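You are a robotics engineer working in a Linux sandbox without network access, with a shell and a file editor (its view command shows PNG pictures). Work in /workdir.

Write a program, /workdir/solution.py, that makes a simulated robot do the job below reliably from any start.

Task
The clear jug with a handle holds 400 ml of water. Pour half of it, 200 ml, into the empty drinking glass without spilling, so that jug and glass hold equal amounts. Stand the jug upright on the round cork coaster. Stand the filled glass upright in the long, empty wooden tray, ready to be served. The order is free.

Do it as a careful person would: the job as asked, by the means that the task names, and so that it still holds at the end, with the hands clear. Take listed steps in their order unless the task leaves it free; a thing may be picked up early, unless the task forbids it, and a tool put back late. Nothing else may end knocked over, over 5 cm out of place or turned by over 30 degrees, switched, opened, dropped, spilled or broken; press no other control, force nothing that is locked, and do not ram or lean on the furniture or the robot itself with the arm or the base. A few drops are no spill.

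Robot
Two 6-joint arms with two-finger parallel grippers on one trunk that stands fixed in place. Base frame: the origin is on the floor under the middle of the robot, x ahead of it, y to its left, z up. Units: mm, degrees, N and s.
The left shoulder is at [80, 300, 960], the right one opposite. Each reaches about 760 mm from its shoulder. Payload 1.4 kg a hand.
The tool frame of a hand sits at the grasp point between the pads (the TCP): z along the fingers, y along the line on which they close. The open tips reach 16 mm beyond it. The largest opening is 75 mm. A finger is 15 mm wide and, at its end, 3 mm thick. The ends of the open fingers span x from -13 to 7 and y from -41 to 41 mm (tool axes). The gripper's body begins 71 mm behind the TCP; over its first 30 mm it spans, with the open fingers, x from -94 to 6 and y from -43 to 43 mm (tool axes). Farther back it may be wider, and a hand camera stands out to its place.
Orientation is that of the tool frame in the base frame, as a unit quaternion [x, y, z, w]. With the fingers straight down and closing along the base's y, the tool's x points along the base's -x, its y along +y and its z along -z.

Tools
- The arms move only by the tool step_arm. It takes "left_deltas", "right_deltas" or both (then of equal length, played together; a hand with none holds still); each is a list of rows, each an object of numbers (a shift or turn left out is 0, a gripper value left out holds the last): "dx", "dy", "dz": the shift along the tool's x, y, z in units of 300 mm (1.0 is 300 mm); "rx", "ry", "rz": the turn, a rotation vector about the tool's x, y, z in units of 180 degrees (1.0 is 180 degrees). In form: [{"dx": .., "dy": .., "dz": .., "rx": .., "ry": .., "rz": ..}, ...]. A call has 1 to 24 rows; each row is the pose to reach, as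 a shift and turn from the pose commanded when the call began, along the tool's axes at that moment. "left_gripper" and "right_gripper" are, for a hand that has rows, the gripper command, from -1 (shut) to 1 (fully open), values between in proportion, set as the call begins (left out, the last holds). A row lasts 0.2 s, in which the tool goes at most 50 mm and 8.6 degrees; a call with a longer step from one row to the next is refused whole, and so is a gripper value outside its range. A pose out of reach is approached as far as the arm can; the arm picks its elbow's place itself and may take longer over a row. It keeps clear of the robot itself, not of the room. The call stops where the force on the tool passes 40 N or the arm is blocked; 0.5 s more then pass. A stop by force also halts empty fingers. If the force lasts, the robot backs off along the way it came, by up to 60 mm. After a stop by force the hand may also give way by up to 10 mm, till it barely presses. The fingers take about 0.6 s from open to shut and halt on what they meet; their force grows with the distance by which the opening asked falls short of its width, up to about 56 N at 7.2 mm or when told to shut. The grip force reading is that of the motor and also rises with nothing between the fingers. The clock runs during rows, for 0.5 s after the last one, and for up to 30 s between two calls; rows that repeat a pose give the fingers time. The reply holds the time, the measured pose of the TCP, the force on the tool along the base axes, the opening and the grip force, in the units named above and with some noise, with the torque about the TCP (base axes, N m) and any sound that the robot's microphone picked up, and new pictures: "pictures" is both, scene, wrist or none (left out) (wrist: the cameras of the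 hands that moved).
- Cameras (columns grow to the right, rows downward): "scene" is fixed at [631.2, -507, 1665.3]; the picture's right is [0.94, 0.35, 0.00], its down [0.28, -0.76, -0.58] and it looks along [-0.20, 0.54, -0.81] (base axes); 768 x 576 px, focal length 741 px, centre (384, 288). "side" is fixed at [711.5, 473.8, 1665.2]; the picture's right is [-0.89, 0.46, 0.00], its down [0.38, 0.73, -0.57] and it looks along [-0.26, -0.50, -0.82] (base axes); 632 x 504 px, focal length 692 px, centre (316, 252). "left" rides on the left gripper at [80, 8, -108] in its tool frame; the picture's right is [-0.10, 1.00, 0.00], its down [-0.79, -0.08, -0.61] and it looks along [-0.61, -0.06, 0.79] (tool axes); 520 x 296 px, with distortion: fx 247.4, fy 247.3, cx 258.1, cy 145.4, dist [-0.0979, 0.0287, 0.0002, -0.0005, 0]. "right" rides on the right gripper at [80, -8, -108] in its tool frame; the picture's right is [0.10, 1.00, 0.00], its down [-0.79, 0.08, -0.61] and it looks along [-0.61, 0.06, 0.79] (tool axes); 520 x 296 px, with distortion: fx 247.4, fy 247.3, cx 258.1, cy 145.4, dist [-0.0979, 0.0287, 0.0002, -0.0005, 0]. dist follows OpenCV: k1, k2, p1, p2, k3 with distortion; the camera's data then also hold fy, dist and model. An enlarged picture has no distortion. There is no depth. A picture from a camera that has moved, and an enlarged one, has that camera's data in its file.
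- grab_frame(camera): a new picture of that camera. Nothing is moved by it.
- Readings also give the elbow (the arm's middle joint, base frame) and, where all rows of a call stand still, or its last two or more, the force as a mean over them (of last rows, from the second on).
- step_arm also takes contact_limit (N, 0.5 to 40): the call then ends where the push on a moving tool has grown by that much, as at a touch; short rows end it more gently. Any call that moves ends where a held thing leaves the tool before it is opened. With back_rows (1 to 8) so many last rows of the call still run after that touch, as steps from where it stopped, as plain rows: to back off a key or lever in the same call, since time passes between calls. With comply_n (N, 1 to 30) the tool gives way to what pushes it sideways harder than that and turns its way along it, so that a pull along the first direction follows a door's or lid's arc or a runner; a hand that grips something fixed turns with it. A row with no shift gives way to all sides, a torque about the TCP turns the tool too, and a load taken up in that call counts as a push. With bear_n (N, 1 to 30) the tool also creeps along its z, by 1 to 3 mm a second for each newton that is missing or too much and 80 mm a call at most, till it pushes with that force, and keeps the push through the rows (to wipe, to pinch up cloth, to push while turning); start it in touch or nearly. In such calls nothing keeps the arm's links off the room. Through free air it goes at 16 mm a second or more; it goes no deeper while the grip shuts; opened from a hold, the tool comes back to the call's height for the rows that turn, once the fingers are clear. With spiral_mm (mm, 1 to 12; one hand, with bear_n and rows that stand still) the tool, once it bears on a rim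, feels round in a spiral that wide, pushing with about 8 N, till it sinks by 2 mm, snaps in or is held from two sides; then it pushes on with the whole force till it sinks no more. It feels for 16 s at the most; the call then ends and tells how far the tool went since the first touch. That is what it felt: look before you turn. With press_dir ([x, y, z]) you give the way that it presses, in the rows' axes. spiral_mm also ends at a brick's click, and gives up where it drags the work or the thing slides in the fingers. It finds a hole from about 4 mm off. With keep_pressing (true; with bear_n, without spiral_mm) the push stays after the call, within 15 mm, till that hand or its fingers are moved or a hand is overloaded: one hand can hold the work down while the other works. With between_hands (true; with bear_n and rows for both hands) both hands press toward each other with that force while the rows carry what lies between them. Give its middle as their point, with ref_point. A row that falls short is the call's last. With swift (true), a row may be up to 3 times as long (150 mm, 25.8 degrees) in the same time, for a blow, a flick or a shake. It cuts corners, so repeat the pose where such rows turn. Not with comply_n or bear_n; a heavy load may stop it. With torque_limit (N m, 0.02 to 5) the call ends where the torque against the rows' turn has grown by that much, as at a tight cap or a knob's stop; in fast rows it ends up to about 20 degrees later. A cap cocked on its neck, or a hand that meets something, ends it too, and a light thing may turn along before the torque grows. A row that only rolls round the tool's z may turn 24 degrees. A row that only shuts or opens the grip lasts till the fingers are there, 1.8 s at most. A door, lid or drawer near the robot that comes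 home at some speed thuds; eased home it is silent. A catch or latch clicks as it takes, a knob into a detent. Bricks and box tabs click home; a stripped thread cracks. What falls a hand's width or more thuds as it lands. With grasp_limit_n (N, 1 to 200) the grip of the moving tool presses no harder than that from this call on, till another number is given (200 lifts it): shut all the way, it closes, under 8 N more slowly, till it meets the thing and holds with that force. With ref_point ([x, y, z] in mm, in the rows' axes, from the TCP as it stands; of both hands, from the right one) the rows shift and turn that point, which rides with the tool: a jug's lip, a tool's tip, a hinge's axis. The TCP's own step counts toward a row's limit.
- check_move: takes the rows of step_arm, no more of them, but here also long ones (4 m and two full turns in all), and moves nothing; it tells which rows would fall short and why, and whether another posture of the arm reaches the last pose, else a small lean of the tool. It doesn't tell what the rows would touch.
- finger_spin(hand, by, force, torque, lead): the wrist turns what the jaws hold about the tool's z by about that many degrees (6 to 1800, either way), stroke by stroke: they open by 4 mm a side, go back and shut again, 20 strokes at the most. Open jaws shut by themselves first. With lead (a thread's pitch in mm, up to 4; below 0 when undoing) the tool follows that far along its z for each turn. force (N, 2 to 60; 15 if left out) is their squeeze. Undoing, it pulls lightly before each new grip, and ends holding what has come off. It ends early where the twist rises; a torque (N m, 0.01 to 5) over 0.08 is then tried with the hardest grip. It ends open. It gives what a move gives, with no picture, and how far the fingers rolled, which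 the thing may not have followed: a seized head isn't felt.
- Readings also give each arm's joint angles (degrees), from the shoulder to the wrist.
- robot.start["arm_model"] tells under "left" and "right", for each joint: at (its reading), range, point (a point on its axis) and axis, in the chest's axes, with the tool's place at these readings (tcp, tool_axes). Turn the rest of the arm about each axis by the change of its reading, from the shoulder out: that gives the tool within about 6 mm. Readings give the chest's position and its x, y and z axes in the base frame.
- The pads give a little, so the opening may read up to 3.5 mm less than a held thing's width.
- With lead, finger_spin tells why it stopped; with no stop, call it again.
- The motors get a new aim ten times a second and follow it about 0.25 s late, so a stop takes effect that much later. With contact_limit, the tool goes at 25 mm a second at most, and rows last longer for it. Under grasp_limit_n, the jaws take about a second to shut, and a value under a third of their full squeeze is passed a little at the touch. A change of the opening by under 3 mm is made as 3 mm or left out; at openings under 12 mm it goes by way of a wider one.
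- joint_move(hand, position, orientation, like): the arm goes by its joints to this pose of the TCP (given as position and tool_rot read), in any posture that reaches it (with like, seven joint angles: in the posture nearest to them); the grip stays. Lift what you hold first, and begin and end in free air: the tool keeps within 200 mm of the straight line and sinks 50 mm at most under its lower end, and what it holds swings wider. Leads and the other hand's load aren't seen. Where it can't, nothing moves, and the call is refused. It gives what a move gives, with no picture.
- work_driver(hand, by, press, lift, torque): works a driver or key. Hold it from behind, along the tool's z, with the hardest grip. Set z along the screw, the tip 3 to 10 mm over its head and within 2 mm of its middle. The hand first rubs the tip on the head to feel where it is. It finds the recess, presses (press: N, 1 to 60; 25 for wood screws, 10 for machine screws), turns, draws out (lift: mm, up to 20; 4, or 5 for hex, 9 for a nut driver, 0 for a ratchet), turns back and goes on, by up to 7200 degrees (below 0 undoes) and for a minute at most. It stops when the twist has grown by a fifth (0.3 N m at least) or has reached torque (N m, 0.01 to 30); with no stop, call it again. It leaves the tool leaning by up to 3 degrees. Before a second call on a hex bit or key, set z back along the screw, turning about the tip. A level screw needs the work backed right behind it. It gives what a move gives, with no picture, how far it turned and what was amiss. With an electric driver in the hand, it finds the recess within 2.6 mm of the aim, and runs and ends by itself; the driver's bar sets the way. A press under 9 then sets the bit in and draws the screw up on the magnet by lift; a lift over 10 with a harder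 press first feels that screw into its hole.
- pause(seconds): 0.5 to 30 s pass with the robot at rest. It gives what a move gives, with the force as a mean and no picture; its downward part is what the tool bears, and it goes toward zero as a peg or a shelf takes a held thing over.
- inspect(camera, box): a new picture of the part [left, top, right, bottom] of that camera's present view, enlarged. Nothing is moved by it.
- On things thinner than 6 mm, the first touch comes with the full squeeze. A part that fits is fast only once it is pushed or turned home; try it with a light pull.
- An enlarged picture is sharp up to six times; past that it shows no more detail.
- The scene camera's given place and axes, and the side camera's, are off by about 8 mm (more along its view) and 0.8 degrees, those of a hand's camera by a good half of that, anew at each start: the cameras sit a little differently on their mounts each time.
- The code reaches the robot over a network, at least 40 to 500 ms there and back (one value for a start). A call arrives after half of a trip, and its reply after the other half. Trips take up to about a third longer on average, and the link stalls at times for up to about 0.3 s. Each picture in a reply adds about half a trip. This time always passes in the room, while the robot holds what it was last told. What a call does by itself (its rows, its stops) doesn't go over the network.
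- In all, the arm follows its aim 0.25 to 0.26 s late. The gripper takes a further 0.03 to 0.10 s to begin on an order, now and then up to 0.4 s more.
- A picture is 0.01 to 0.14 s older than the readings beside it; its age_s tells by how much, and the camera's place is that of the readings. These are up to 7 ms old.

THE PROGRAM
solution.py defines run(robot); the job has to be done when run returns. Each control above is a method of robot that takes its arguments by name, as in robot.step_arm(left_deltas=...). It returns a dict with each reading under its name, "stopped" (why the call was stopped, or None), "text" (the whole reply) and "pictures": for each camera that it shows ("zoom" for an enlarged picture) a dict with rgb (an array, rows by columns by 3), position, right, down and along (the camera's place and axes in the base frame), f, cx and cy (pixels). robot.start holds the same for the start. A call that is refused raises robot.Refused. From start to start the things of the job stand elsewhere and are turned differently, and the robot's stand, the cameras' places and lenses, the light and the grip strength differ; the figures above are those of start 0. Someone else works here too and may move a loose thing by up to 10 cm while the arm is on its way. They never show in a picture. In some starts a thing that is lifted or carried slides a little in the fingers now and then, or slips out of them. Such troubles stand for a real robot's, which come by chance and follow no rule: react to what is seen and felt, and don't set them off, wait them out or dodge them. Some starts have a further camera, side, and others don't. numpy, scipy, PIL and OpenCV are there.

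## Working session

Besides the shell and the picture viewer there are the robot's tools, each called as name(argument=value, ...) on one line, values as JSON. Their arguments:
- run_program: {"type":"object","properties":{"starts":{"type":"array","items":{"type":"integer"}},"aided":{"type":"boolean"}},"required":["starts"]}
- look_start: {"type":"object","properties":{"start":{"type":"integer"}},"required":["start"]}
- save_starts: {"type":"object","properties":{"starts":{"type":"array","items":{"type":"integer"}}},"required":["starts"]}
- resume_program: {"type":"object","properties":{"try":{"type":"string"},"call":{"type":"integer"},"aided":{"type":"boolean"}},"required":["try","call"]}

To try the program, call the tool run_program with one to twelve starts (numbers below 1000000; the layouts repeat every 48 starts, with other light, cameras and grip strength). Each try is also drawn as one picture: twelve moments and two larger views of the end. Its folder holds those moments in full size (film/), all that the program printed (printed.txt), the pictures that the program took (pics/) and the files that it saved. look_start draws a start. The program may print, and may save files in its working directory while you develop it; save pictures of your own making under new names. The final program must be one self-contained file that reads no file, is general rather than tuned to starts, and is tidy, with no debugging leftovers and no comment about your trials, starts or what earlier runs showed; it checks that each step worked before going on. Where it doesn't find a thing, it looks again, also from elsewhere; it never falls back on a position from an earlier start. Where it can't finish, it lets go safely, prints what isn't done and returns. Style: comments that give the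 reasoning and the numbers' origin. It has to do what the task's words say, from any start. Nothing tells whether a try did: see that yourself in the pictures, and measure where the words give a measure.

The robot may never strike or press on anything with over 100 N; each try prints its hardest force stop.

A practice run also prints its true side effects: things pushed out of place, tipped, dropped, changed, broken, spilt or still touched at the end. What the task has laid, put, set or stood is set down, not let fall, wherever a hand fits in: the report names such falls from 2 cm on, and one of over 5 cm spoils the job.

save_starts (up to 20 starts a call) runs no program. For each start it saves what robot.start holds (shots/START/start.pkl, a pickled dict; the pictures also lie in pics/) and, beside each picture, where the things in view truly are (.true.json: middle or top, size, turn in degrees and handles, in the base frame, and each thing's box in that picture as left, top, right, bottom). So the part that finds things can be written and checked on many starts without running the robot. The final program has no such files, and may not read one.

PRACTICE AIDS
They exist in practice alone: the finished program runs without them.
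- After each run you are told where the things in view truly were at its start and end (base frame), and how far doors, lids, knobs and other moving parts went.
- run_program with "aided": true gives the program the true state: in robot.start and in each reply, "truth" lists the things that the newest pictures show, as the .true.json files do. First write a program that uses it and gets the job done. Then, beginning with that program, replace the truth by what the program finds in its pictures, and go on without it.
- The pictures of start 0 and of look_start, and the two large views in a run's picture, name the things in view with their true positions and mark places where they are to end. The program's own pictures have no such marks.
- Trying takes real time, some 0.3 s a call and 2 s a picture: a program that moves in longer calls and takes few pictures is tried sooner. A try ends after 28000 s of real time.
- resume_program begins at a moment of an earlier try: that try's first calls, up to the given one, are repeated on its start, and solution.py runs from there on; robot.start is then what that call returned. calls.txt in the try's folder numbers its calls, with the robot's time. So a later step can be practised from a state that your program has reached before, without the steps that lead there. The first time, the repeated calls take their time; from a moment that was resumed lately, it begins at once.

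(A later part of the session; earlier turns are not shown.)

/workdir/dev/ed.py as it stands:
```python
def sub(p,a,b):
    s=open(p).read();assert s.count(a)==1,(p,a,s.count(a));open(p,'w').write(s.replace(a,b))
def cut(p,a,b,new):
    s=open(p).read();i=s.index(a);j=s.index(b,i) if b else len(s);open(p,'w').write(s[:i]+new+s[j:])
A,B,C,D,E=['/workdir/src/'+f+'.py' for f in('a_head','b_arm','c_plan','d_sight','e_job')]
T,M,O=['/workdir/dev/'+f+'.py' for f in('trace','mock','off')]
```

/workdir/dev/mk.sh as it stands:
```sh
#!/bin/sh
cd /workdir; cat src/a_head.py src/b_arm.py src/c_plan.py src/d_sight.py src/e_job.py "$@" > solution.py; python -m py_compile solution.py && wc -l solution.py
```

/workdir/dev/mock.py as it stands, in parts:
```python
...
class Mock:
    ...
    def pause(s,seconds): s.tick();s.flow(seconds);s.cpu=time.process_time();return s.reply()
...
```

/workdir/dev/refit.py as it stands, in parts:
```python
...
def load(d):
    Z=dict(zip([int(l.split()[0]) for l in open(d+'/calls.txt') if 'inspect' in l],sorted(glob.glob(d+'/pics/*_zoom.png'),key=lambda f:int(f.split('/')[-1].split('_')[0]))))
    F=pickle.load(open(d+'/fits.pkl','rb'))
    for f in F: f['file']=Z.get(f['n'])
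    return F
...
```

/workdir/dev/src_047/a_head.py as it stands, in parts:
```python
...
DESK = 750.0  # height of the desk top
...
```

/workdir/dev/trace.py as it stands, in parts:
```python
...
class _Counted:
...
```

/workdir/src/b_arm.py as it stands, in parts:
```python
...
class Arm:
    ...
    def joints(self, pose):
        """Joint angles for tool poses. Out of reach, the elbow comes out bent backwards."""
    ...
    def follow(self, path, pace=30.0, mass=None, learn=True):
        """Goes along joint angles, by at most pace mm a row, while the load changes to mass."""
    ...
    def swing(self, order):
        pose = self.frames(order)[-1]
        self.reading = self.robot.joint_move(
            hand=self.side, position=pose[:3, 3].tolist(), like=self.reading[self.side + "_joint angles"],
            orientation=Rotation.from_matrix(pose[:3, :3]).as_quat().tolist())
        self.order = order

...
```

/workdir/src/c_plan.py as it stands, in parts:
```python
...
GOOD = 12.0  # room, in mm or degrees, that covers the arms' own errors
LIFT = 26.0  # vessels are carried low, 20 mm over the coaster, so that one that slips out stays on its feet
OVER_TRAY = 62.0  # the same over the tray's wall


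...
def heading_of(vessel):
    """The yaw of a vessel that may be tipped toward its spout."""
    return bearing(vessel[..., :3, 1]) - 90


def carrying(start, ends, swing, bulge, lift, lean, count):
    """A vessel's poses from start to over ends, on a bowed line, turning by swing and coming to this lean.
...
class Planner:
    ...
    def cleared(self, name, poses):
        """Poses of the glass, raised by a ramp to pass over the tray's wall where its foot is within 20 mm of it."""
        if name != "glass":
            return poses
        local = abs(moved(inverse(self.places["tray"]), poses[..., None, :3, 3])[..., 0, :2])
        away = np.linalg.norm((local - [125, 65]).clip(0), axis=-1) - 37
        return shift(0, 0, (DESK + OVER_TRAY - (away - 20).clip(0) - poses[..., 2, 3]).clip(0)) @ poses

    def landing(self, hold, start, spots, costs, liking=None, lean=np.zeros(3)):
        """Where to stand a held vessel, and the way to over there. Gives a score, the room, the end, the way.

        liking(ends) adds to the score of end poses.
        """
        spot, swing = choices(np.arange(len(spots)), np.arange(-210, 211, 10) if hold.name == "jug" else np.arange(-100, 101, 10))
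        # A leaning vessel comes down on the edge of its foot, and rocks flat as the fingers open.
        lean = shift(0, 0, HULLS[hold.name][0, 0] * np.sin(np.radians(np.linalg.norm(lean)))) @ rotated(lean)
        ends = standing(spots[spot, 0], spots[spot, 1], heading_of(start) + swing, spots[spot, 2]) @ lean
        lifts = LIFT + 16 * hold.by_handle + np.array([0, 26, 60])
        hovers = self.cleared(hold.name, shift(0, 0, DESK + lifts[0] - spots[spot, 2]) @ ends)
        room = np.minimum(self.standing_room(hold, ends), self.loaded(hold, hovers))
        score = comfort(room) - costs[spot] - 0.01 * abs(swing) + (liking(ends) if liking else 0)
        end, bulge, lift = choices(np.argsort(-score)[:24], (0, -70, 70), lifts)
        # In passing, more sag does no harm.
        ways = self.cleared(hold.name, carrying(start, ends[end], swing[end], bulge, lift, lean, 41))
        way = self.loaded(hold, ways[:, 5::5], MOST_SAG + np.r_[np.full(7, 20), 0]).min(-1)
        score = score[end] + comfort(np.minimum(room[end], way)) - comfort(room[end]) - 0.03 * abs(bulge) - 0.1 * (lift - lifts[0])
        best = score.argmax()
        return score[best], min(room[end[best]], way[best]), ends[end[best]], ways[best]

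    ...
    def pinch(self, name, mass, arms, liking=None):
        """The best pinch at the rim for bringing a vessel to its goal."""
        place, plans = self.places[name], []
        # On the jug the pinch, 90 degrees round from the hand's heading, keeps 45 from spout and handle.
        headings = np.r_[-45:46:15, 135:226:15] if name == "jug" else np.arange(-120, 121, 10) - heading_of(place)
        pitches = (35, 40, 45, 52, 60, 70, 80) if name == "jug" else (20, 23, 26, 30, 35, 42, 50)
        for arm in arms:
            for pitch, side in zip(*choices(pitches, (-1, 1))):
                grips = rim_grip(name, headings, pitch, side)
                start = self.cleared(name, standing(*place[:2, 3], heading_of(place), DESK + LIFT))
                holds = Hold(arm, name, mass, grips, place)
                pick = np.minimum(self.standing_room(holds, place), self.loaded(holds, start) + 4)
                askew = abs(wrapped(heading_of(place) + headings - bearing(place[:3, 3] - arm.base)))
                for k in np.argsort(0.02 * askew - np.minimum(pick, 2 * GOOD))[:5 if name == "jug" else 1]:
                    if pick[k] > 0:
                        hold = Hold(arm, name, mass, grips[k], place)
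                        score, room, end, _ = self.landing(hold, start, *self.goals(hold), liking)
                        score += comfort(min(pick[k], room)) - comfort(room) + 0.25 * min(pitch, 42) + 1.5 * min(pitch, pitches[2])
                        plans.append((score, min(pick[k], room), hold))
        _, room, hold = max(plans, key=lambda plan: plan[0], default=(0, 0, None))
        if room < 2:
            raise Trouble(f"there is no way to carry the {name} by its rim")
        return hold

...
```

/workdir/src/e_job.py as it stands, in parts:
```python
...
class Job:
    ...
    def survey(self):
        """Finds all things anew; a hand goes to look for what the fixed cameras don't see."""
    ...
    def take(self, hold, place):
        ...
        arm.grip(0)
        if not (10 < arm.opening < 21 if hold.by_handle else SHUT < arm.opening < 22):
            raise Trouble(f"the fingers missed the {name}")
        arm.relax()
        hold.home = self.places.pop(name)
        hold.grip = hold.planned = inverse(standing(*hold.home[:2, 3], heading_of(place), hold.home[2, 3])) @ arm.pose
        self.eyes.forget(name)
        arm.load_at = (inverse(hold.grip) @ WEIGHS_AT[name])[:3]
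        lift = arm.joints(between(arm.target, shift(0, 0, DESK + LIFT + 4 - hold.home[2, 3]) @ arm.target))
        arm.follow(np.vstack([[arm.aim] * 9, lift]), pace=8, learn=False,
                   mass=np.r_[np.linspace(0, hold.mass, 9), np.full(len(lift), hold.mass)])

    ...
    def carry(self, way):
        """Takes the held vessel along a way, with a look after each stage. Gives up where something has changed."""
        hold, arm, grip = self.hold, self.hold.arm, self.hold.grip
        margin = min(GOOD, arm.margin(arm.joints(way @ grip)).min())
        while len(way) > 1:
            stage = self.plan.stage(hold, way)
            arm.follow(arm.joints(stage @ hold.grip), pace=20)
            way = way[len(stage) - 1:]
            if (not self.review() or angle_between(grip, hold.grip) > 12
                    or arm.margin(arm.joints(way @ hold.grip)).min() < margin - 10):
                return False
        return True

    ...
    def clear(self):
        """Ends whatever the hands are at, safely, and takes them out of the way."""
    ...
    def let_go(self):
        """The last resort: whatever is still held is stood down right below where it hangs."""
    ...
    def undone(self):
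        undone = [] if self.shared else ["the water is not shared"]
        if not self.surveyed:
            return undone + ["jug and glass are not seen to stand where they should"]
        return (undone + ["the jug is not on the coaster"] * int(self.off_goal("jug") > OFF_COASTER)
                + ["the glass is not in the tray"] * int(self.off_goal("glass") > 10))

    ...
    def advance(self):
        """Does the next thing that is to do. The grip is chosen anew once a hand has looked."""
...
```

```bash
cd /workdir; for s in 183431 720248; do echo == $s; f=runs/055_start$s/log.txt; n=$(grep -n "TAKE glass" $f | head -1 | cut -d: -f1); tail -n +$((n-12)) $f | cut -c1-190 | head -90; done
```

```text
== 183431
269 341.8   water glass 64.2:0.85 (197 ml) 46.8:0.11 (127 ml) [0]
270 341.8     fit 270 scene coaster 0.06 s0.6 from guess [ 4 -1  0] err [-3 -1  0] tilt 0/0
270 341.8     fit 270 scene coaster 0.14 s0.6 from guess [-3  2  1] err [ 59 -11   1] tilt 0/0
270 341.8     fit 270 scene coaster 0.08 s0.6 from guess [ 0 -2  0] err [-43  55   0] tilt 0/0
270 341.8     fit 270 scene coaster 0.08 s0.6 from guess [-3  2  2] err [-16  39   2] tilt 0/0
270 341.8     fit 270 scene coaster 0.07 s0.7 from guess [ 2 -2  0] err [104  30   0] tilt 0/0
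270 341.8     fit 270 scene coaster 0.06 s0.6 from guess [ 2 -1  1] err [14 16  1] tilt 0/0
271 341.8     fit 271 side coaster 0.11 s0.6 from guess [ 5 -1  1] err [-2 -1  1] tilt 0/0
271 341.8     fit 270 scene tray 0.86 s0.8 from guess [0 0 0] err [ 6 -2  0] tilt 1/0
271 341.8     fit 270 scene jug 0.54 s0.6 from guess [ 0 -1 -1] err [-9 -6 -1] tilt 1/0 yaw -1
271 341.8     fit 270 scene glass 0.65 s0.7 from guess [4 3 5] err [7 5 5] tilt 1/0
271 341.8   track coaster None [ 361 -237] 2 tray still [661  38] 2 jug still [ 362 -244] 2 glass still [396 -21] 2 off [11  0 -6] [  3 -13 -22]
271 341.8 TAKE glass left pitch 42
275 350.2     fit 275 left glass 0.25 s2.9 from guess [  1 -14  10] err [ -3 -19  14] tilt 4/0
275 350.2   locate glass 0.25 [-3 -7 11] err [ -5 -15  15] tilt 0/0
278 353.7     fit 278 left glass 0.22 s2.8 from guess [ 5 -8  2] err [ -3 -20  16] tilt 4/0
278 353.7   locate glass 0.22 [-1  0  2] err [ -6 -14  17] tilt 0/0
279 353.7     fit 279 scene coaster 0.05 s0.6 from guess [ 5  0 -2] err [-6 -7 -2] tilt 0/0
279 353.7     fit 279 scene coaster 0.14 s0.6 from guess [-1  0  1] err [ 56 -18   1] tilt 0/0
279 353.7     fit 279 scene coaster 0.09 s0.6 from guess [-3  0  0] err [-46  47   0] tilt 0/0
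279 353.7     fit 279 scene coaster 0.09 s0.6 from guess [ 2 -4  2] err [-66  58   2] tilt 0/0
279 353.7     fit 279 scene coaster 0.06 s0.6 from guess [-2  0  1] err [-20  31   1] tilt 0/0
279 353.7     fit 279 scene coaster 0.06 s0.7 from guess [-2  1  0] err [110  18   0] tilt 0/0
280 353.7     fit 280 side coaster 0.12 s0.6 from guess [5 0 0] err [-5 -7  0] tilt 0/0
280 353.7     fit 279 scene tray 0.86 s0.8 from guess [1 1 3] err [ 5 -7  3] tilt 1/0
280 353.7     fit 279 scene jug 0.55 s0.6 from guess [1 1 1] err [-11 -11   1] tilt 1/0 yaw -2
280 353.7     fit 279 scene glass 0.63 s0.7 from guess [5 4 6] err [ 5 -1  6] tilt 1/0
280 353.7   track coaster None [ 358 -244] 2 tray still [659  32] 2 jug still [ 358 -251] 2 glass still [393 -27] 2 off [10 -5 -3] [  0 -20 -20]
282 360.2   closing at [-0. -0. -1.]
284 362.8   relaxed [0. 1. 0.]
285 365.9 took 6.2
285 365.9 DELIVER
288 367.2     fit 287 scene glass 0.42 s2.7 from guess [ 3 -2  1] err [ 1 -7  4] tilt 3/2
288 367.2     fit 288 side glass 0.30 s2.6 from guess [ -2 -15 -16] err [ -5 -21 -13] tilt 1/2
289 367.2     fit 289 scene coaster 0.04 s0.6 from guess [ 4 -2  2] err [-10 -15   2] tilt 0/0
289 367.2     fit 289 scene coaster 0.14 s0.6 from guess [-2  0  2] err [ 55 -23   2] tilt 0/0
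289 367.2     fit 289 scene coaster 0.07 s0.6 from guess [-1  3 -2] err [-39  40  -2] tilt 0/0
289 367.2     fit 289 scene coaster 0.07 s0.6 from guess [-3 -2  1] err [-76  60   1] tilt 0/0
289 367.2     fit 289 scene coaster 0.06 s0.6 from guess [ 4 -1 -1] err [ 6  1 -1] tilt 0/0
289 367.2     fit 289 scene coaster 0.06 s0.7 from guess [0 0 0] err [107  12   0] tilt 0/0
290 367.2     fit 290 side coaster 0.11 s0.6 from guess [5 0 1] err [ -8 -13   1] tilt 0/0
290 367.2     fit 289 scene tray 0.84 s0.8 from guess [2 2 5] err [  4 -10   5] tilt 0/0
290 367.2     fit 289 scene jug 0.54 s0.6 from guess [ 0  0 -2] err [-15 -19  -2] tilt 0/0 yaw -3
290 367.2   track coaster None [ 355 -250] 2 tray still [657  27] 2 jug still [ 355 -257] 2 off [ 9 -8  0] [ -5 -28 -19]
290 367.2   review True foot [381. -42. 766.] tilt 3 slid [ 2. -1.  0.]
290 367.2   landing room 20 [657.  27. 754.] lift 62 lean 0
291 372.4 !! STOP  row 8 (left hand): the held thing left the tool
293 374.6     swing 0
293 374.6 TROUBLE the left arm stopped: stopped in row 8 (left hand): the held
293 374.6 CLEAR
293 374.6 WITHDRAW above aim -0 [491. -34. 822.]
294 375.9   relaxed [-1. -0.  0.]
300 386.7     fit 300 scene coaster 0.05 s0.6 from guess [ 4 -1  0] err [ -9 -14   0] tilt 0/0
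300 386.7     fit 300 scene coaster 0.23 s0.8 from guess [-1  1  3] err [246 278   3] tilt 0/0
300 386.7     fit 300 scene coaster 0.24 s0.8 from guess [2 2 4] err [354 219   4] tilt 0/0
300 386.7     fit 300 scene coaster 0.22 s0.8 from guess [ 3 -3  5] err [230 289   5] tilt 1/0
300 386.7     fit 300 scene coaster 0.22 s0.8 from guess [ 0  0 -1] err [222 322  -1] tilt 0/0
300 386.7     fit 300 scene coaster 0.21 s0.8 from guess [ 1  0 -1] err [368 242  -1] tilt 0/0
301 386.7     fit 301 side coaster 0.11 s0.6 from guess [ 3 -3  1] err [-10 -16   1] tilt 0/0
301 386.7     fit 301 side coaster 0.30 s0.6 from guess [ 0  1 -3] err [227 263  -3] tilt 0/0
301 386.7     fit 301 side coaster 0.22 s0.6 from guess [-1 -1  0] err [236 286   0] tilt 0/0
301 386.7     fit 301 side coaster 0.26 s0.6 from guess [12 -6  2] err [209 271   2] tilt 0/0
301 386.7     fit 301 side coaster 0.21 s0.6 from guess [2 2 1] err [214 309   1] tilt 0/0
301 386.7     fit 301 side coaster 0.16 s0.6 from guess [0 2 2] err [337 234   2] tilt 0/0
301 386.7     fit 300 scene tray 0.85 s0.8 from guess [2 3 5] 
301 386.7     fit 301 side tray 0.87 s0.6 from guess [-11 -10 -14] 
301 386.7     fit 300 scene jug 0.52 s0.6 from guess [1 1 1] err [-14 -17   1] tilt 0/0 yaw -2
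301 386.7     fit 301 side jug 0.44 s0.6 from guess [ 4 -2 -5] err [-10 -19  -5] tilt 0/0 yaw 2
301 386.7     fit 300 scene glass 0.14 s0.7 from guess [  4   5 -10] err [ 39  30 -10] tilt 0/0
301 386.7     fit 300 scene glass 0.37 s0.7 from guess [3 2 1] err [ -3 -10   1] tilt 1/0
301 386.7     fit 300 scene glass 0.18 s0.8 from guess [-2 -2  0] err [347  21   0] tilt 0/0
301 386.7     fit 300 scene glass 0.25 s0.7 from guess [1 0 0] err [-95   3   0] tilt 0/0
301 386.7     fit 300 scene glass 0.19 s0.7 from guess [-1  0  1] err [-187  207    1] tilt 0/0
301 386.7     fit 300 scene glass 0.18 s0.8 from guess [-3 -1 -1] err [281  52  -1] tilt 0/0
302 386.7     fit 302 scene glass 0.28 s3.2 from guess [4 1 3] err [ 0 -9  4] tilt 1/0
303 386.7     fit 303 scene glass 0.08 s3.3 from guess [-1 -1 -1] err [-96   2  -1] tilt 0/0
303 386.7     fit 301 side glass 0.09 s0.6 from guess [15  1  5] err [50 25  5] tilt 0/0
303 386.7     fit 301 side glass 0.37 s0.6 from guess [3 1 0] err [-114  279    0] tilt 1/0
303 386.7     fit 301 side glass 0.35 s0.6 from guess [-1 -1  2] err [-107 -178    2] tilt 0/0
303 386.7     fit 301 side glass 0.29 s0.6 from guess [ 1 -1 -2] err [-11 -24  -2] tilt 1/0
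303 386.7     fit 301 side glass 0.24 s0.6 from guess [ 4 -3 -1] err [103  85  -1] tilt 0/0
303 386.7     fit 301 side glass 0.22 s0.5 from guess [ 0 -2 -2] err [409  16  -2] tilt 0/0
304 386.7     fit 304 side glass 0.16 s3.2 from guess [2 0 0] err [-112  278    0] tilt 2/0
305 386.7     fit 305 side glass 0.23 s3.0 from guess [1 2 7] err [-106 -176   10] tilt 0/0
306 386.7     fit 306 side glass 0.35 s3.1 from guess [ 1 -1 -6] err [-10 -24  -8] tilt 1/0
306 386.7   track coaster None [ 355 -250] 2 tray still [657  27] 2 jug still [ 355 -257] 2 glass moved [446 -81] 1 off [ 9 -8  0] [ -5 -28 -19]
306 386.7 SURVEYED off goal 7 177 fills [402. 411.] poured 197
307 401.2   mount left [-1.5 -6.5  8. ] 1.00
308 401.2     fit 308 left glass 0.25 s1.5 from guess [15  3 15] err [  1 -18  15] tilt 5/0
308 401.2   locate glass 0.25 [4 9 6] err [ -7 -14   6] tilt 0/0
== 720248
244 368.6   locate glass 0.50 [ -1 -12  -6] err [ 3 -9 -6] tilt 0/0
244 368.6   water glass 63.2:0.49 (193 ml) 44.2:0.15 (118 ml) [0]
245 368.6     fit 245 scene coaster 0.52 s0.5 from guess [ 3  0 -2] err [ 6  0 -2] tilt 0/0
245 368.6     fit 245 scene coaster 0.53 s0.5 from guess [0 0 1] err [7 0 1] tilt 0/0
245 368.6     fit 245 scene coaster 0.08 s0.5 from guess [ 1  1 -1] err [  8 -99  -1] tilt 0/0
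245 368.6     fit 245 scene coaster 0.04 s0.5 from guess [ 1  7 -1] err [  3 -23  -1] tilt 0/0
245 368.6     fit 245 scene coaster 0.04 s0.5 from guess [ 1  0 -2] err [ -42 -110   -2] tilt 0/0
245 368.6     fit 245 scene coaster 0.05 s0.5 from guess [0 0 0] err [ -13 -115    0] tilt 0/0
245 368.6     fit 245 scene tray 1.02 s0.5 from guess [0 0 1] err [ 7 -2  1] tilt 0/0
245 368.6     fit 245 scene jug 0.60 s0.5 from guess [3 1 5] err [7 1 5] tilt 1/0 yaw -1
245 368.6     fit 245 scene glass 0.59 s0.5 from guess [ 4 -2  5] err [8 1 5] tilt 1/0
245 368.6   track coaster still [ 421 -204] 2 tray still [657   5] 2 jug still [ 429 -210] 2 glass still [373  55] 2 off [16 -5 -4] [ 5  0 -6]
245 368.6 TAKE glass right pitch 35
249 377.8     fit 249 right glass 0.23 s2.6 from guess [ 4 -4 -7] err [  8  -8 -10] tilt 3/0
249 377.8   locate glass 0.23 [ 6  3 -8] err [ 10  -4 -11] tilt 0/0
252 381.5     fit 252 right glass 0.25 s2.7 from guess [-1 -7  1] err [ 9 -9 -9] tilt 3/0
252 381.5   locate glass 0.25 [ 1 -2  1] err [ 11  -5 -10] tilt 0/0
253 381.5     fit 253 scene coaster 0.39 s0.5 from guess [ 3  1 -4] err [ 6 -4 -4] tilt 1/0
253 381.5     fit 253 scene coaster 0.38 s0.5 from guess [-5  6 -3] err [ 7 -4 -3] tilt 1/0
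253 381.5     fit 253 scene coaster 0.08 s0.5 from guess [ 2  1 -1] err [   9 -104   -1] tilt 0/0
253 381.5     fit 253 scene coaster 0.05 s0.5 from guess [ 2  2 -1] err [ -26 -108   -1] tilt 0/0
253 381.5     fit 253 scene coaster 0.09 s0.5 from guess [-1 -9  0] err [  11 -149    0] tilt 0/0
253 381.5     fit 253 scene coaster 0.05 s0.5 from guess [-2 -4  1] err [-130  -59    1] tilt 0/0
254 381.5     fit 254 side coaster 0.24 s0.6 from guess [ 0  4 -4] err [ 3 -1 -4] tilt 0/0
254 381.5     fit 254 side coaster 0.11 s0.6 from guess [-3  1  1] err [-131  -19    1] tilt 0/0
254 381.5     fit 254 side coaster 0.01 s0.6 from guess [ 0  2 -1] err [-123   37   -1] tilt 0/0
254 381.5     fit 254 side coaster 0.02 s0.6 from guess [ 2 -4  2] err [-121    1    2] tilt 0/0
254 381.5     fit 253 scene tray 1.02 s0.5 from guess [ 0  0 -1] err [ 6 -7 -1] tilt 0/0
254 381.5     fit 253 scene jug 0.64 s0.5 from guess [3 0 4] err [ 6 -4  4] tilt 0/0 yaw -1
254 381.5     fit 253 scene glass 0.58 s0.5 from guess [ 1  1 -2] err [ 5 -3 -2] tilt 1/0
254 381.5   track coaster None [ 420 -210] 2 tray still [656   0] 2 jug still [ 428 -215] 2 glass still [372  50] 2 off [ 14 -10  -6] [ 4 -5 -5]
256 388.8   closing at [-1. -1. -1.]
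258 391.4   relaxed [ 0. -0.  0.]
259 394.6 took 7.2
259 394.6 DELIVER
260 395.7     swing 48
263 397.3     fit 262 scene glass 0.45 s2.7 from guess [-4  3 -7] err [ 6 -3 -4] tilt 4/3
263 397.3     fit 263 side glass 0.51 s2.3 from guess [-5 -2 -6] err [ 4 -6 -3] tilt 2/3
264 397.3     fit 264 scene coaster 0.30 s0.5 from guess [ 4  0 -2] err [10 -5 -2] tilt 0/0
264 397.3     fit 264 scene coaster 0.28 s0.5 from guess [-7 -5 -1] err [10 -5 -1] tilt 1/0
264 397.3     fit 264 scene coaster 0.08 s0.5 from guess [1 1 0] err [  13 -104    0] tilt 0/0
264 397.3     fit 264 scene coaster 0.03 s0.5 from guess [1 1 0] err [ -17 -104    0] tilt 0/0
264 397.3     fit 264 scene coaster 0.02 s0.5 from guess [ 0  2 -1] err [-123  -38   -1] tilt 0/0
264 397.3     fit 264 scene coaster 0.03 s0.5 from guess [ 1 -4  0] err [ -42 -119    0] tilt 0/0
265 397.3     fit 265 side coaster 0.24 s0.6 from guess [ 0  4 -4] err [ 6 -1 -4] tilt 0/0
265 397.3     fit 265 side coaster 0.12 s0.6 from guess [4 1 0] err [-129  -19    0] tilt 0/0
265 397.3     fit 265 side coaster 0.04 s0.6 from guess [ 0 -3  3] err [-133    2    3] tilt 0/0
265 397.3     fit 265 side coaster 0.04 s0.6 from guess [0 0 0] err [-118   60    0] tilt 0/0
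265 397.3     fit 264 scene tray 1.02 s0.5 from guess [ 0  0 -1] err [ 9 -7 -1] tilt 0/0
265 397.3     fit 264 scene jug 0.64 s0.5 from guess [2 0 4] err [ 9 -4  4] tilt 0/0 yaw -1
265 397.3   track coaster None [ 424 -210] 2 tray still [659  -1] 2 jug still [ 432 -215] 2 off [ 17 -10  -7] [ 7 -7 -5]
265 397.3   review True foot [366.  49. 770.] tilt 4 slid [-2. -3. -0.]
265 397.3   landing room 19 [659.  -1. 754.] lift 62 lean 0
267 405.1 !! STOP ight hand): the held thing left the tool
267 405.1     swing 27
269 407.4     swing 0
269 407.4 TROUBLE the right arm stopped: stopped (right hand): the held thing 
269 407.4 CLEAR
269 407.4 WITHDRAW above aim -0 [478.  42. 813.]
270 408.8   relaxed [-0. -0. -0.]
276 420.6     fit 276 scene coaster 0.60 s0.5 from guess [ 2  1 -6] 
276 420.6     fit 276 scene coaster 0.60 s0.5 from guess [-3  0 -4] 
276 420.6     fit 276 scene coaster 0.32 s0.6 from guess [-3 -2  0] 
276 420.6     fit 276 scene coaster 0.28 s0.5 from guess [4 0 3] 
276 420.6     fit 276 scene coaster 0.27 s0.5 from guess [ 3 -3  3] 
276 420.6     fit 276 scene coaster 0.20 s0.5 from guess [-1  0  1] 
277 420.6     fit 277 side coaster 0.26 s0.6 from guess [ 0  3 -4] 
277 420.6     fit 277 side coaster 0.26 s0.6 from guess [-3 -2  1] 
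277 420.6     fit 277 side coaster 0.25 s0.6 from guess [-1 -2  0] 
277 420.6     fit 277 side coaster 0.28 s0.6 from guess [ 1  1 -2] 
277 420.6     fit 277 side coaster 0.21 s0.6 from guess [3 0 1] 
277 420.6     fit 277 side coaster 0.25 s0.6 from guess [ 0 -1  0] 
277 420.6     fit 276 scene tray 1.02 s0.5 from guess [ 0  0 -1] 
277 420.6     fit 277 side tray 0.99 s0.6 from guess [-8  0 -8] 
277 420.6     fit 276 scene jug 0.62 s0.5 from guess [2 0 3] err [ 9 -4  3] tilt 0/0 yaw -1
277 420.6     fit 277 side jug 0.57 s0.6 from guess [-3 -3 -3] err [ 4 -7 -3] tilt 0/0 yaw -1
277 420.6     fit 276 scene glass 0.09 s0.5 from guess [ -4 -10  -3] err [ 44 -28  -3] tilt 1/0
277 420.6     fit 276 scene glass 0.27 s0.6 from guess [-1  3  1] err [319 -86   1] tilt 0/0
277 420.6     fit 276 scene glass 0.28 s0.5 from guess [-1  1  0] err [ 9 -2  0] tilt 0/0
277 420.6     fit 276 scene glass 0.21 s0.6 from guess [ 2 -1 -2] err [ 247 -465   -2] tilt 0/0
277 420.6     fit 276 scene glass 0.23 s0.5 from guess [ 1 -1  0] err [-159 -175    0] tilt 0/0
277 420.6     fit 276 scene glass 0.22 s0.5 from guess [2 1 1] err [212  51   1] tilt 0/0
278 420.6     fit 278 scene glass 0.32 s3.2 from guess [-2 -1 -2] err [ 7 -4 -3] tilt 0/0
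279 420.6     fit 279 scene glass 0.16 s3.1 from guess [-3 -1 -2] err [316 -87  -1] tilt 0/0
280 420.6     fit 280 scene glass 0.07 s3.2 from guess [2 0 1] err [-157 -176    1] tilt 0/0
280 420.6     fit 277 side glass 0.13 s0.7 from guess [13 -3  4] err [ 61 -21   4] tilt 0/0
280 420.6     fit 277 side glass 0.42 s0.7 from guess [-4 -1  3] err [ 2 -5  3] tilt 1/0
280 420.6     fit 277 side glass 0.28 s0.7 from guess [-3 -1  1] err [-188  139    1] tilt 1/0
280 420.6     fit 277 side glass 0.25 s0.6 from guess [-1 -1  0] err [   9 -240    0] tilt 0/0
280 420.6     fit 277 side glass 0.23 s0.7 from guess [ 0 -4 -6] err [200  63  -6] tilt 1/0
```

View /workdir/runs/055_start183431/film.png

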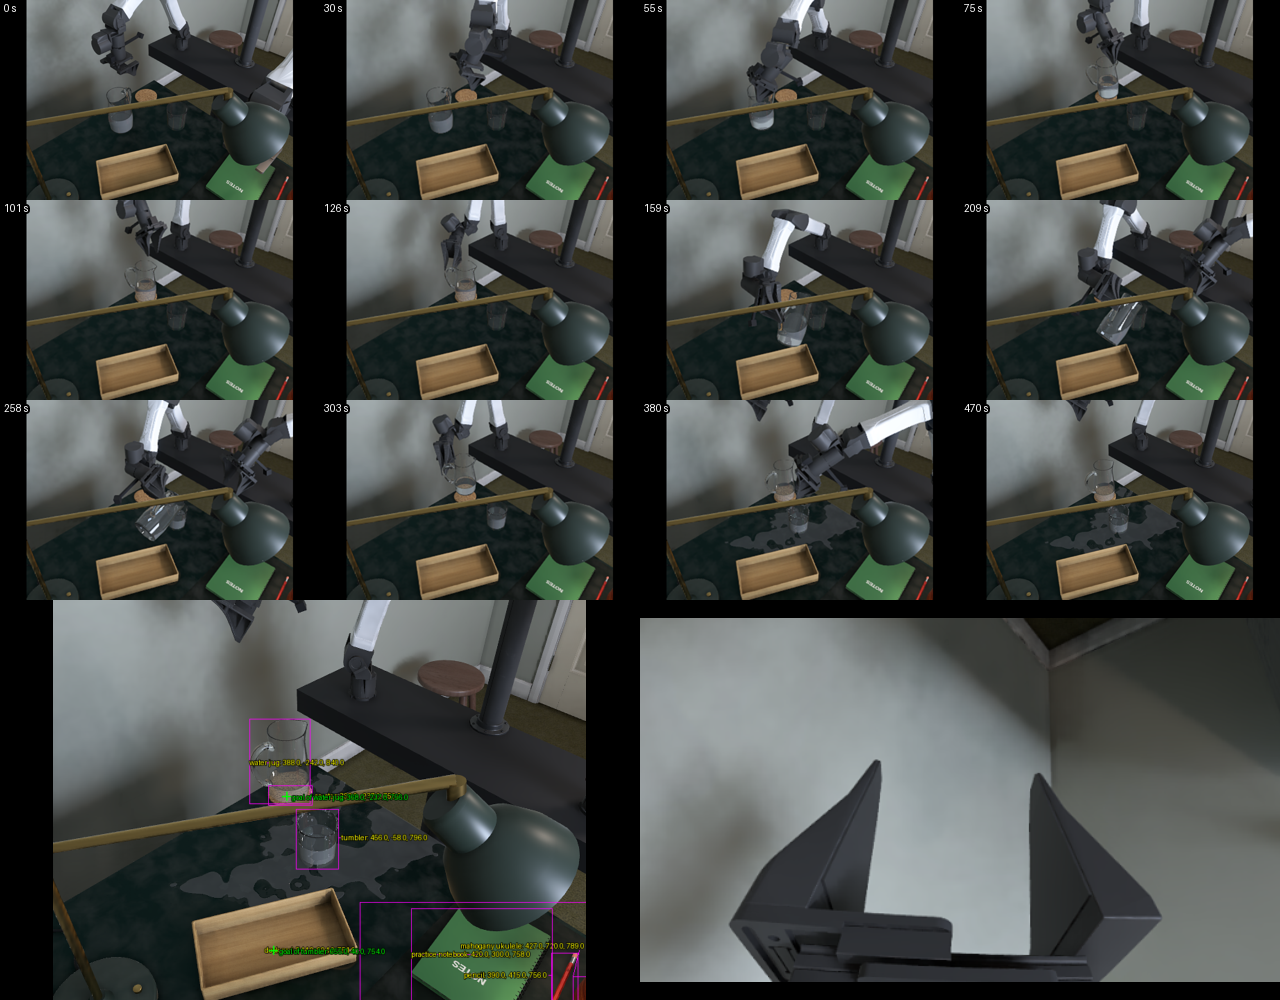

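```bash
cd /workdir; for f in runs/04[0-9]*/log.txt runs/05*/log.txt; do grep -q "STOP.*left the tool" $f && { echo "== $f"; grep -E "TAKE|took|review|landing|STOP|WITHDRAW" $f | grep -B4 -A1 "STOP.*left the tool" | cut -c1-110; }; done 2>/dev/null | head -150; ls runs/055_start183431; cat runs/055_start183431/calls.txt | sed -n '283,296p' | cut -c1-200
```

```text
== runs/045_start0/log.txt
 16  26.5 TAKE jug right pitch 52
 29  46.4 took 5.3
 34  47.6   review True foot [ 547. -180.  772.] tilt 3 slid [ 3. -1.  5.]
 34  47.6   landing room 25 [348. -22. 756.] lift 26 lean 0
 35  52.8 !! STOP  row 11 (right hand): the held thing left the tool
 37  54.7 WITHDRAW above aim 0 [531. -95. 831.]
== runs/047_start13/log.txt
204 262.4   landing room 12 [ 452. -100.  763.] lift 49 lean 9
211 270.0   review True foot [ 454. -101.  801.] tilt 9 slid [12.  6.  0.]
216 286.5 WITHDRAW above aim 2 [455. -97. 767.]
230 312.3 TAKE glass left pitch 30
241 334.1 !! STOP  row 13 (left hand): the held thing left the tool
243 336.5 WITHDRAW above aim 0 [469.  29. 816.]
== runs/047_start19/log.txt
175 222.0 took 6.7
181 223.4   review True foot [358. 139. 808.] tilt 3 slid [3. 0. 0.]
181 223.4   landing room 21 [689.  53. 754.] lift 62 lean 0
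189 231.7   review True foot [447. 109. 814.] tilt 7 slid [ 6. -3. -0.]
190 239.4 !! STOP  row 6 (left hand): the held thing left the tool
192 241.6 WITHDRAW above aim 0 [519.  94. 844.]
== runs/048_start13/log.txt
206 255.8   landing room 16 [ 454. -101.  762.] lift 48 lean 8
214 261.3   review True foot [ 454. -101.  800.] tilt 8 slid [10.  4.  3.]
219 277.8 WITHDRAW above aim 2 [458. -99. 766.]
233 303.1 TAKE glass left pitch 30
247 326.1 !! STOP eft hand): the held thing left the tool
249 328.4 WITHDRAW above aim 0 [465.  32. 807.]
== runs/048_start19/log.txt
149 158.2   review True foot [435. -99. 801.] tilt 15 slid [8. 2. 1.]
155 165.6   review True foot [ 356. -170.  793.] tilt 4 slid [8. 3. 3.]
163 181.8 WITHDRAW above aim 4 [ 358. -169.  751.]
180 209.0 TAKE glass left pitch 35
195 234.9 !! STOP  row 10 (left hand): the held thing left the tool
197 237.1 WITHDRAW above aim 0 [370. 135. 788.]
216 262.6 TAKE glass left pitch 35
231 291.6 !! STOP  row 10 (left hand): the held thing left the tool
233 293.8 WITHDRAW above aim 0 [377. 128. 796.]
== runs/048_start29/log.txt
 16  28.3 TAKE jug right pitch 45
 26  48.1 took 7.0
 30  49.4   review True foot [478. -84. 775.] tilt 3 slid [-2.  2.  0.]
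 30  49.4   landing room 24 [312. -95. 756.] lift 26 lean 0
 33  54.4 !! STOP ight hand): the held thing left the tool
 35  56.4 WITHDRAW above aim 0 [483. -64. 825.]
== runs/052_start643996/log.txt
 14  19.6 TAKE jug right pitch 60
 26  39.5 took 4.8
 30  40.8   review True foot [ 599. -269.  775.] tilt 1 slid [ 1. -0.  3.]
 30  40.8   landing room 25 [ 375. -175.  756.] lift 26 lean 0
 31  47.1 !! STOP  row 18 (right hand): the held thing left the tool
 33  49.0 WITHDRAW above aim -0 [ 563. -223.  822.]
== runs/055_start13/log.txt
 20  30.7 TAKE jug right pitch 45
 34  59.1 took 7.2
 41  60.5   review True foot [ 615. -194.  778.] tilt 2 slid [-2. -0. -3.]
 41  60.5   landing room 32 [ 456. -105.  756.] lift 26 lean 0
 44  69.4 !! STOP ight hand): the held thing left the tool
 46  71.7 WITHDRAW above aim 0 [ 628. -163.  826.]
== runs/055_start183431/log.txt
271 341.8 TAKE glass left pitch 42
285 365.9 took 6.2
290 367.2   review True foot [381. -42. 766.] tilt 3 slid [ 2. -1.  0.]
290 367.2   landing room 20 [657.  27. 754.] lift 62 lean 0
291 372.4 !! STOP  row 8 (left hand): the held thing left the tool
293 374.6 WITHDRAW above aim -0 [491. -34. 822.]
== runs/055_start252803/log.txt
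 21  28.0 TAKE jug right pitch 45
 41  60.6 took 8.0
 47  63.0   review True foot [ 615. -172.  773.] tilt 3 slid [  1.   2. -10.]
 47  63.0   landing room 23 [ 437. -195.  756.] lift 26 lean 0
 48  68.6 !! STOP ight hand): the held thing left the tool
 50  70.6 WITHDRAW above aim 1 [ 617. -164.  839.]
== runs/055_start720248/log.txt
 18  31.9 TAKE jug right pitch 45
 31  60.6 took 7.8
 36  62.0   review True foot [ 609. -264.  768.] tilt 1 slid [-1. -1. -2.]
 36  62.0   landing room 29 [ 419. -205.  756.] lift 26 lean 0
 38  68.5 !! STOP ight hand): the held thing left the tool
 40  70.9 WITHDRAW above aim 0 [ 635. -249.  834.]
--
245 368.6 TAKE glass right pitch 35
259 394.6 took 7.2
265 397.3   review True foot [366.  49. 770.] tilt 4 slid [-2. -3. -0.]
265 397.3   landing room 19 [659.  -1. 754.] lift 62 lean 0
267 405.1 !! STOP ight hand): the held thing left the tool
269 407.4 WITHDRAW above aim -0 [478.  42. 813.]
calls.txt
film
film.png
fits.pkl
log.txt
pics
printed.txt
solution.py
283 361.5 s step_arm
284 362.8 s step_arm
285 365.9 s step_arm
286 367.2 s step_arm
287 367.4 s inspect
288 367.8 s inspect
289 368.5 s inspect
290 369.5 s inspect
291 372.4 s step_arm
292 373.7 s pause
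293 374.6 s joint_move
294 375.9 s step_arm
295 377.2 s step_arm
296 379.5 s step_arm
```

```bash
cd /workdir; cat dev/fine.py | head -30; cat dev/refit.py | head -40; python - <<'E'
import json,glob
for s in range(36):
    T={}
    for f in glob.glob(f'shots/{s}/pics/000_*.true.json'):
        for t in json.load(open(f))['things']:
            if 'centre' in t: T[t['name']]=t
    n=T.get('practice notebook')
    if s==0: print(n)
    if n: print(s,[int(a-b) for a,b in zip(T['tumbler']['centre'][:2],n['centre'])],[int(a-b) for a,b in zip(T['string tray']['centre'][:2],n['centre'])] if 'string tray' in T else None,end='; ')
E
```

```text
# ---- development: every move of the serving step, with the true pose of the glass
def _fine(r,s,path):
    if not _S.get('fine'): return
    t=''
    if _S.get('fine')==2:
        for k in s.robot.inspect(camera='scene',box=[300,150,768,576]).get('truth',[]):
            if k['name'] in('tumbler','string tray') and 'centre' in k: t+=' %s %s/%s'%(k['name'][-4:],np.round(k['centre']).astype(int),k['tilt'])
    _log('  @',s.side[0],s.pose[:3,3].round(),'off',(s.pose-s.target)[:3,3].round(),'aim',s.aim[1:4],'ord',(s.order-s.aim)[1:4],'is',(s.joints(s.pose)-s.aim)[1:4],'bias',s.bias[1:4],'op %.0f'%s.opening,t)
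_wrap(Arm,'follow',_fine)
_wrap(Job,'take',None,lambda s,h,p:h.name=='glass' and _S.update(fine=1))
_wrap(Job,'lower',None,lambda s,e:s.hold.name=='glass' and _S.update(fine=2))
def _quit(s):
    if _S.get('fine')==2: raise SystemExit
_wrap(Job,'survey',None,_quit)
_run4=run
def run(robot):
    try: _run4(robot)
    except SystemExit: pass
"""helpers: load logged fits of a run with their pictures"""
import sys,pickle,glob,json
for f in('a_head','b_arm','c_plan','d_sight'): exec(open(f'/workdir/src/{f}.py').read())
np.set_printoptions(precision=1,suppress=True,linewidth=200,legacy='1.25')
_N={'jug':'water jug','glass':'tumbler','coaster':'coaster','tray':'string tray'}
def load(d):
    Z=dict(zip([int(l.split()[0]) for l in open(d+'/calls.txt') if 'inspect' in l],sorted(glob.glob(d+'/pics/*_zoom.png'),key=lambda f:int(f.split('/')[-1].split('_')[0]))))
    F=pickle.load(open(d+'/fits.pkl','rb'))
    for f in F: f['file']=Z.get(f['n'])
    return F
def view_of(f):
    p=json.load(open(f['file'][:-4]+'.json'));p['rgb']=cv2.imread(f['file'])[...,::-1].copy();p['position']=np.array(p['position'])
    v=View(p);v.camera=f['camera'].copy();v.free=np.unpackbits(f['free'])[:v.free.size].reshape(v.free.shape);return v
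def err(name,pose,truth):
    for t in truth:
        if t['name']==_N[name] and 'centre' in t:
            c=moved(pose,[{'jug':[18,0,84],'glass':[0,0,46],'coaster':[0,0,3],'tray':[0,0,20]}[name]])[0]
            return 'err %s tilt %.0f/%s'%((c-t['centre']).round().astype(int),np.degrees(np.arccos(min(1,pose[2,2]))),t['tilt'])+(' yaw %.0f'%wrapped(heading_of(pose)-t['yaw']) if name=='jug' else '')
    return ''
def draw(v,name,poses,size=None):
    im=v.rgb[...,::-1].clip(0,255).astype(np.uint8).copy()
    for P,c in zip(poses,[(0,255,0),(0,0,255),(255,0,255)]):
        for l in outline(name,v.eye(P),3):
            for u in v.pixels(P,l): cv2.circle(im,tuple(int(round(x)) for x in u),1,c,-1)
    return im
{'name': 'practice notebook', 'centre': [470.0, 350.0, 758.0], 'size': [155.0, 210.0, 13.0], 'yaw': -84.0, 'tilt': 0, 'foot_top_z': [752.0, 765.0], 'box': [207, 5, 382, 199]}
0 [15, -257] [240, -227]; 1 [-20, -166] [194, -267]; 2 [-37, -277] [230, -251]; 3 [107, -267] None; 4 [7, -279] None; 5 [17, -324] [258, -292]; 6 [9, -266] [229, -385]; 7 [-111, -247] [197, -309]; 8 [-101, -247] [180, -293]; 9 [-124, -248] [252, -384]; 10 [-121, -322] [251, -321]; 11 [41, -230] None; 12 [-59, -327] [271, -250]; 13 [-71, -305] [222, -210]; 14 [72, -227] [230, -367]; 15 [-61, -275] [202, -330]; 16 [91, -173] [276, -247]; 17 [2, -226] [221, -209]; 18 [50, -323] [251, -410]; 19 [-113, -164] [249, -267]; 20 [-116, -185] [208, -264]; 21 [15, -252] [215, -267]; 22 [-129, -214] [246, -237]; 23 [-27, -322] [235, -260]; 24 [30, -214] [232, -243]; 25 [12, -270] [236, -388]; 26 [-45, -184] [268, -361]; 27 [-14, -180] [212, -235]; 28 [94, -268] None; 29 [28, -344] [267, -315]; 30 [-283, -97] [-119, -265]; 31 [64, -266] None; 32 [-27, -281] [220, -248]; 33 [15, -188] [266, -260]; 34 [-9, -302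] [205, -262]; 35 [-32, -190] [211, -336]; 
```

```bash
cd /workdir; cp -r src dev/src_055; grep -n "SURVEYED\|TAKE" runs/055_start183431/log.txt runs/055_start720248/log.txt runs/047_start19/log.txt | cut -c1-150; cd dev; python - <<'E'
exec(open('ed.py').read())
sub(C,'''LIFT = 26.0  # vessels are carried low, 20 mm over the coaster, so that one that slips out stays on its feet
OVER_TRAY = 62.0  # the same over the tray's wall
''','''# Vessels are carried low and slowly, so that one that slips out lands on its feet and doesn't slop over.
LIFT = {"jug": 26.0, "glass": 14.0}  # the jug passes over the coaster; the glass is filled nearer to its rim
OVER_BOOK = 28.0  # off the straight way, a notebook of 15 mm may lie on the desk
OVER_TRAY = 60.0  # the tray's wall is 40 mm high
''')
sub(C,"lifts = LIFT + 16 * hold.by_handle + np.array([0, 26, 60])","lifts = LIFT[hold.name] + 16 * hold.by_handle + np.array([0, 26, 60])")
sub(C,'''        # In passing, more sag does no harm.
        ways = self.cleared(hold.name, carrying(start, ends[end], swing[end], bulge, lift, lean, 41))
''','''        lift = np.maximum(lift, OVER_BOOK * (bulge != 0))
        ways = self.cleared(hold.name, carrying(start, ends[end], swing[end], bulge, lift, lean, 41))
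        # In passing, more sag does no harm.
''')
sub(C,"heading_of(place), DESK + LIFT))","heading_of(place), DESK + LIFT[name]))")
sub(E,"DESK + LIFT + 4 - hold.home[2, 3]","DESK + LIFT[name] + 4 - hold.home[2, 3]")
sub(E,"arm.follow(arm.joints(stage @ hold.grip), pace=20)","arm.follow(arm.joints(stage @ hold.grip), pace=20 if hold.by_handle else 10)")
E
cat > resume.py <<'E'

# ---- development: resume with the water shared
def run(robot):
    st=dict(robot.start);st['pictures']={}
    st.update({k:v for k,v in robot.pause(seconds=0.5).items() if k!='pictures'})
    for c in('scene','side','left','right'): st['pictures'].update(robot.grab_frame(camera=c)['pictures'])
    R=_Counted(robot);R.start=st
    job=Job(R);job.shared=True;job.poured=197.
    for a in job.arms: a.swing(a.aim)
    for k in range(3):
        try:
            job.clear();job.survey()
            if not job.undone(): break
            job.advance()
        except Trouble as t: print(t)
    job.let_go();print(job.undone(),job.spilled)
    _pk.dump(_fits,open('fits.pkl','wb'))
E
cd ..; dev/mk.sh dev/trace.py dev/resume.py; sed -n '255,270p' runs/055_start183431/calls.txt; sed -n '232,245p' runs/055_start720248/calls.txt
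```

```text
runs/055_start183431/log.txt:49: 13  11.5 SURVEYED off goal 207 195 fills [] poured 0
runs/055_start183431/log.txt:59: 17  30.2 TAKE jug right pitch 45
runs/055_start183431/log.txt:165: 73 107.7 SURVEYED off goal 3 193 fills [402.] poured 0
runs/055_start183431/log.txt:181: 77 117.3 TAKE jug right handle
runs/055_start183431/log.txt:570:267 327.2 SURVEYED off goal 7 193 fills [402. 411.] poured 197
runs/055_start183431/log.txt:586:271 341.8 TAKE glass left pitch 42
runs/055_start183431/log.txt:660:306 386.7 SURVEYED off goal 7 177 fills [402. 411.] poured 197
runs/055_start183431/log.txt:699:316 407.4 SURVEYED off goal 7 177 fills [402. 411.] poured 197
runs/055_start183431/log.txt:739:327 427.9 SURVEYED off goal 7 177 fills [402. 411.] poured 197
runs/055_start183431/log.txt:779:338 449.0 SURVEYED off goal 7 177 fills [402. 411.] poured 197
runs/055_start720248/log.txt:49: 13  12.2 SURVEYED off goal 206 202 fills [] poured 0
runs/055_start720248/log.txt:65: 18  31.9 TAKE jug right pitch 45
runs/055_start720248/log.txt:134: 50  82.3 SURVEYED off goal 169 201 fills [401.] poured 0
runs/055_start720248/log.txt:144: 53  95.0 TAKE jug right pitch 60
runs/055_start720248/log.txt:239: 99 168.4 SURVEYED off goal 7 201 fills [401. 398.] poured 0
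runs/055_start720248/log.txt:260:103 179.1 TAKE jug right handle
runs/055_start720248/log.txt:465:242 354.0 SURVEYED off goal 9 201 fills [401. 398. 410.] poured 195
runs/055_start720248/log.txt:480:245 368.6 TAKE glass right pitch 35
runs/055_start720248/log.txt:562:282 420.6 SURVEYED off goal 9 144 fills [401. 398. 410.] poured 195
runs/055_start720248/log.txt:602:293 442.4 SURVEYED off goal 9 144 fills [401. 398. 410.] poured 195
runs/055_start720248/log.txt:642:304 465.0 SURVEYED off goal 9 139 fills [401. 398. 410.] poured 195
runs/055_start720248/log.txt:682:315 487.3 SURVEYED off goal 9 139 fills [401. 398. 410.] poured 195
runs/047_start19/log.txt:48: 12  11.7 SURVEYED off goal 159 290 fills [] poured 0
runs/047_start19/log.txt:58: 16  27.0 TAKE jug right handle
runs/047_start19/log.txt:269:158 182.2 SURVEYED off goal 12 287 fills [394.] poured 199
runs/047_start19/log.txt:284:162 197.4 TAKE glass left pitch 35
runs/047_start19/log.txt:394:204 253.4 SURVEYED off goal 11 131 fills [394.] poured 199
runs/047_start19/log.txt:415:209 266.4 TAKE glass left pitch 35
runs/047_start19/log.txt:455:223 283.9 SURVEYED off goal 11 130 fills [394.] poured 199
runs/047_start19/log.txt:477:228 296.8 TAKE glass left pitch 35
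runs/047_start19/log.txt:516:241 314.3 SURVEYED off goal 11 130 fills [394.] poured 199
runs/047_start19/log.txt:538:246 327.2 TAKE glass left pitch 35
runs/047_start19/log.txt:577:259 344.9 SURVEYED off goal 11 130 fills [394.] poured 199
runs/047_start19/log.txt:598:264 357.7 TAKE glass left pitch 35
1752 solution.py
255 314.4 s step_arm
256 315.7 s step_arm
257 317.2 s step_arm
258 319.8 s step_arm
259 321.7 s step_arm
260 325.9 s step_arm
261 327.2 s step_arm
262 327.5 s inspect
263 328.5 s inspect
264 331.1 s inspect
265 333.0 s inspect
266 333.5 s inspect
267 334.1 s inspect
268 341.8 s step_arm
269 342.0 s inspect
270 342.6 s inspect
232 341.5 s step_arm
233 342.9 s step_arm
234 344.1 s step_arm
235 347.1 s step_arm
236 349.2 s step_arm
237 352.6 s step_arm
238 354.0 s step_arm
239 354.3 s inspect
240 355.5 s inspect
241 358.2 s inspect
242 360.3 s inspect
243 368.6 s step_arm
244 368.9 s inspect
245 369.6 s inspect
```

resume_program(try="055_start183431", call=261, aided=true)

```text
start 183431: the program ran to its end; ended at 444 s after 90 calls; force stops 0; side effects: none; picture: runs/056_start183431/film.png
truly, at the start (base frame, mm): water jug middle [537.0, -176.0, 834.0], turned -157.0 degrees; tumbler middle [393.0, -22.0, 796.0], turned -65.0 degrees; coaster top [364.0, -234.0, 756.0], turned -92.0 degrees; string tray top [655.0, 40.0, 754.0], turned -28.0 degrees; practice notebook middle [420.0, 300.0, 758.0], turned -84.0 degrees; coaster middle [364.0, -234.0, 753.0], turned -92.0 degrees; pencil middle [390.0, 415.0, 756.0], turned 7.0 degrees; computer mouse middle [680.0, 245.0, 771.0], turned -80.0 degrees; mahogany ukulele middle [427.0, 720.0, 789.0], turned -26.0 degrees; desk pad middle [544.0, 604.0, 751.0],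 turned -90.0 degrees; desk lamp arm middle [627.0, 305.0, 1181.0], turned to 0.1 degrees (shut -25.0, open 30.0); string tray middle [655.0, 40.0, 770.0], turned -28.0 degrees; keyboard middle [705.0, 515.0, 765.0], turned -86.0 degrees
truly, at the end (base frame, mm): water jug middle [388.0, -242.0, 840.0], turned -10.0 degrees; tumbler middle [393.0, -22.0, 796.0], turned -65.0 degrees; coaster top [368.0, -237.0, 756.0], turned -90.0 degrees; string tray top [655.0, 40.0, 754.0], turned -28.0 degrees; mahogany ukulele middle [427.0, 720.0, 789.0], turned -26.0 degrees; pencil middle [390.0, 415.0, 756.0], turned 7.0 degrees; mahogany ukulele g string middle [416.0, 734.0, 818.0], slid to 0.0 (shut 0.0, open 3.0); mahogany ukulele c string middle [426.0, 729.0, 818.0], slid to 0.0 (shut 0.0, open 3.0); mahogany ukulele e string middle [436.0, 724.0, 818.0], slid to 0.0 (shut 0.0, open 3.0); mahogany ukulele a string middle [446.0, 719.0, 818.0], slid to 0.0 (shut 0.0, open 3.0); practice notebook middle [420.0, 300.0, 758.0], turned -84.0 degrees; thick old black string middle [377.0, 778.0, 753.0]; desk pad middle [544.0, 604.0, 751.0], turned -90.0 degrees; felt pick middle [301.0, 821.0, 754.0], turned -90.0 degrees; medium old black string middle [357.0, 812.0, 753.0]; coaster middle [368.0, -237.0, 753.0], turned -90.0 degrees
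truly, parts that move: desk lamp arm turns from -25 (shut) to 30 (open) degrees: 0.1 at the start, 0.1 to 0.1 on the way, 0.1 at the end; desk lamp button slides from 0 (shut) to 3 (open) mm: -0 at the start, -0 to -0 on the way, -0 at the end; mahogany ukulele g string slides from 0 (shut) to 3 (open) mm: 0 at the start, 0 to 0 on the way, 0 at the end; mahogany ukulele c string slides from 0 (shut) to 3 (open) mm: 0 at the start, 0 to 0 on the way, 0 at the end; mahogany ukulele e string slides from 0 (shut) to 3 (open) mm: 0 at the start, 0 to 0 on the way, 0 at the end; mahogany ukulele a string slides from 0 (shut) to 3 (open) mm: 0 at the start, 0 to 0 on the way, 0 at the end
there is no way to carry the jug by its rim
there is no way to carry the jug by its rim
there is no way to carry the jug by its rim
['the jug is not on the coaster', 'the glass is not in the tray'] False
```

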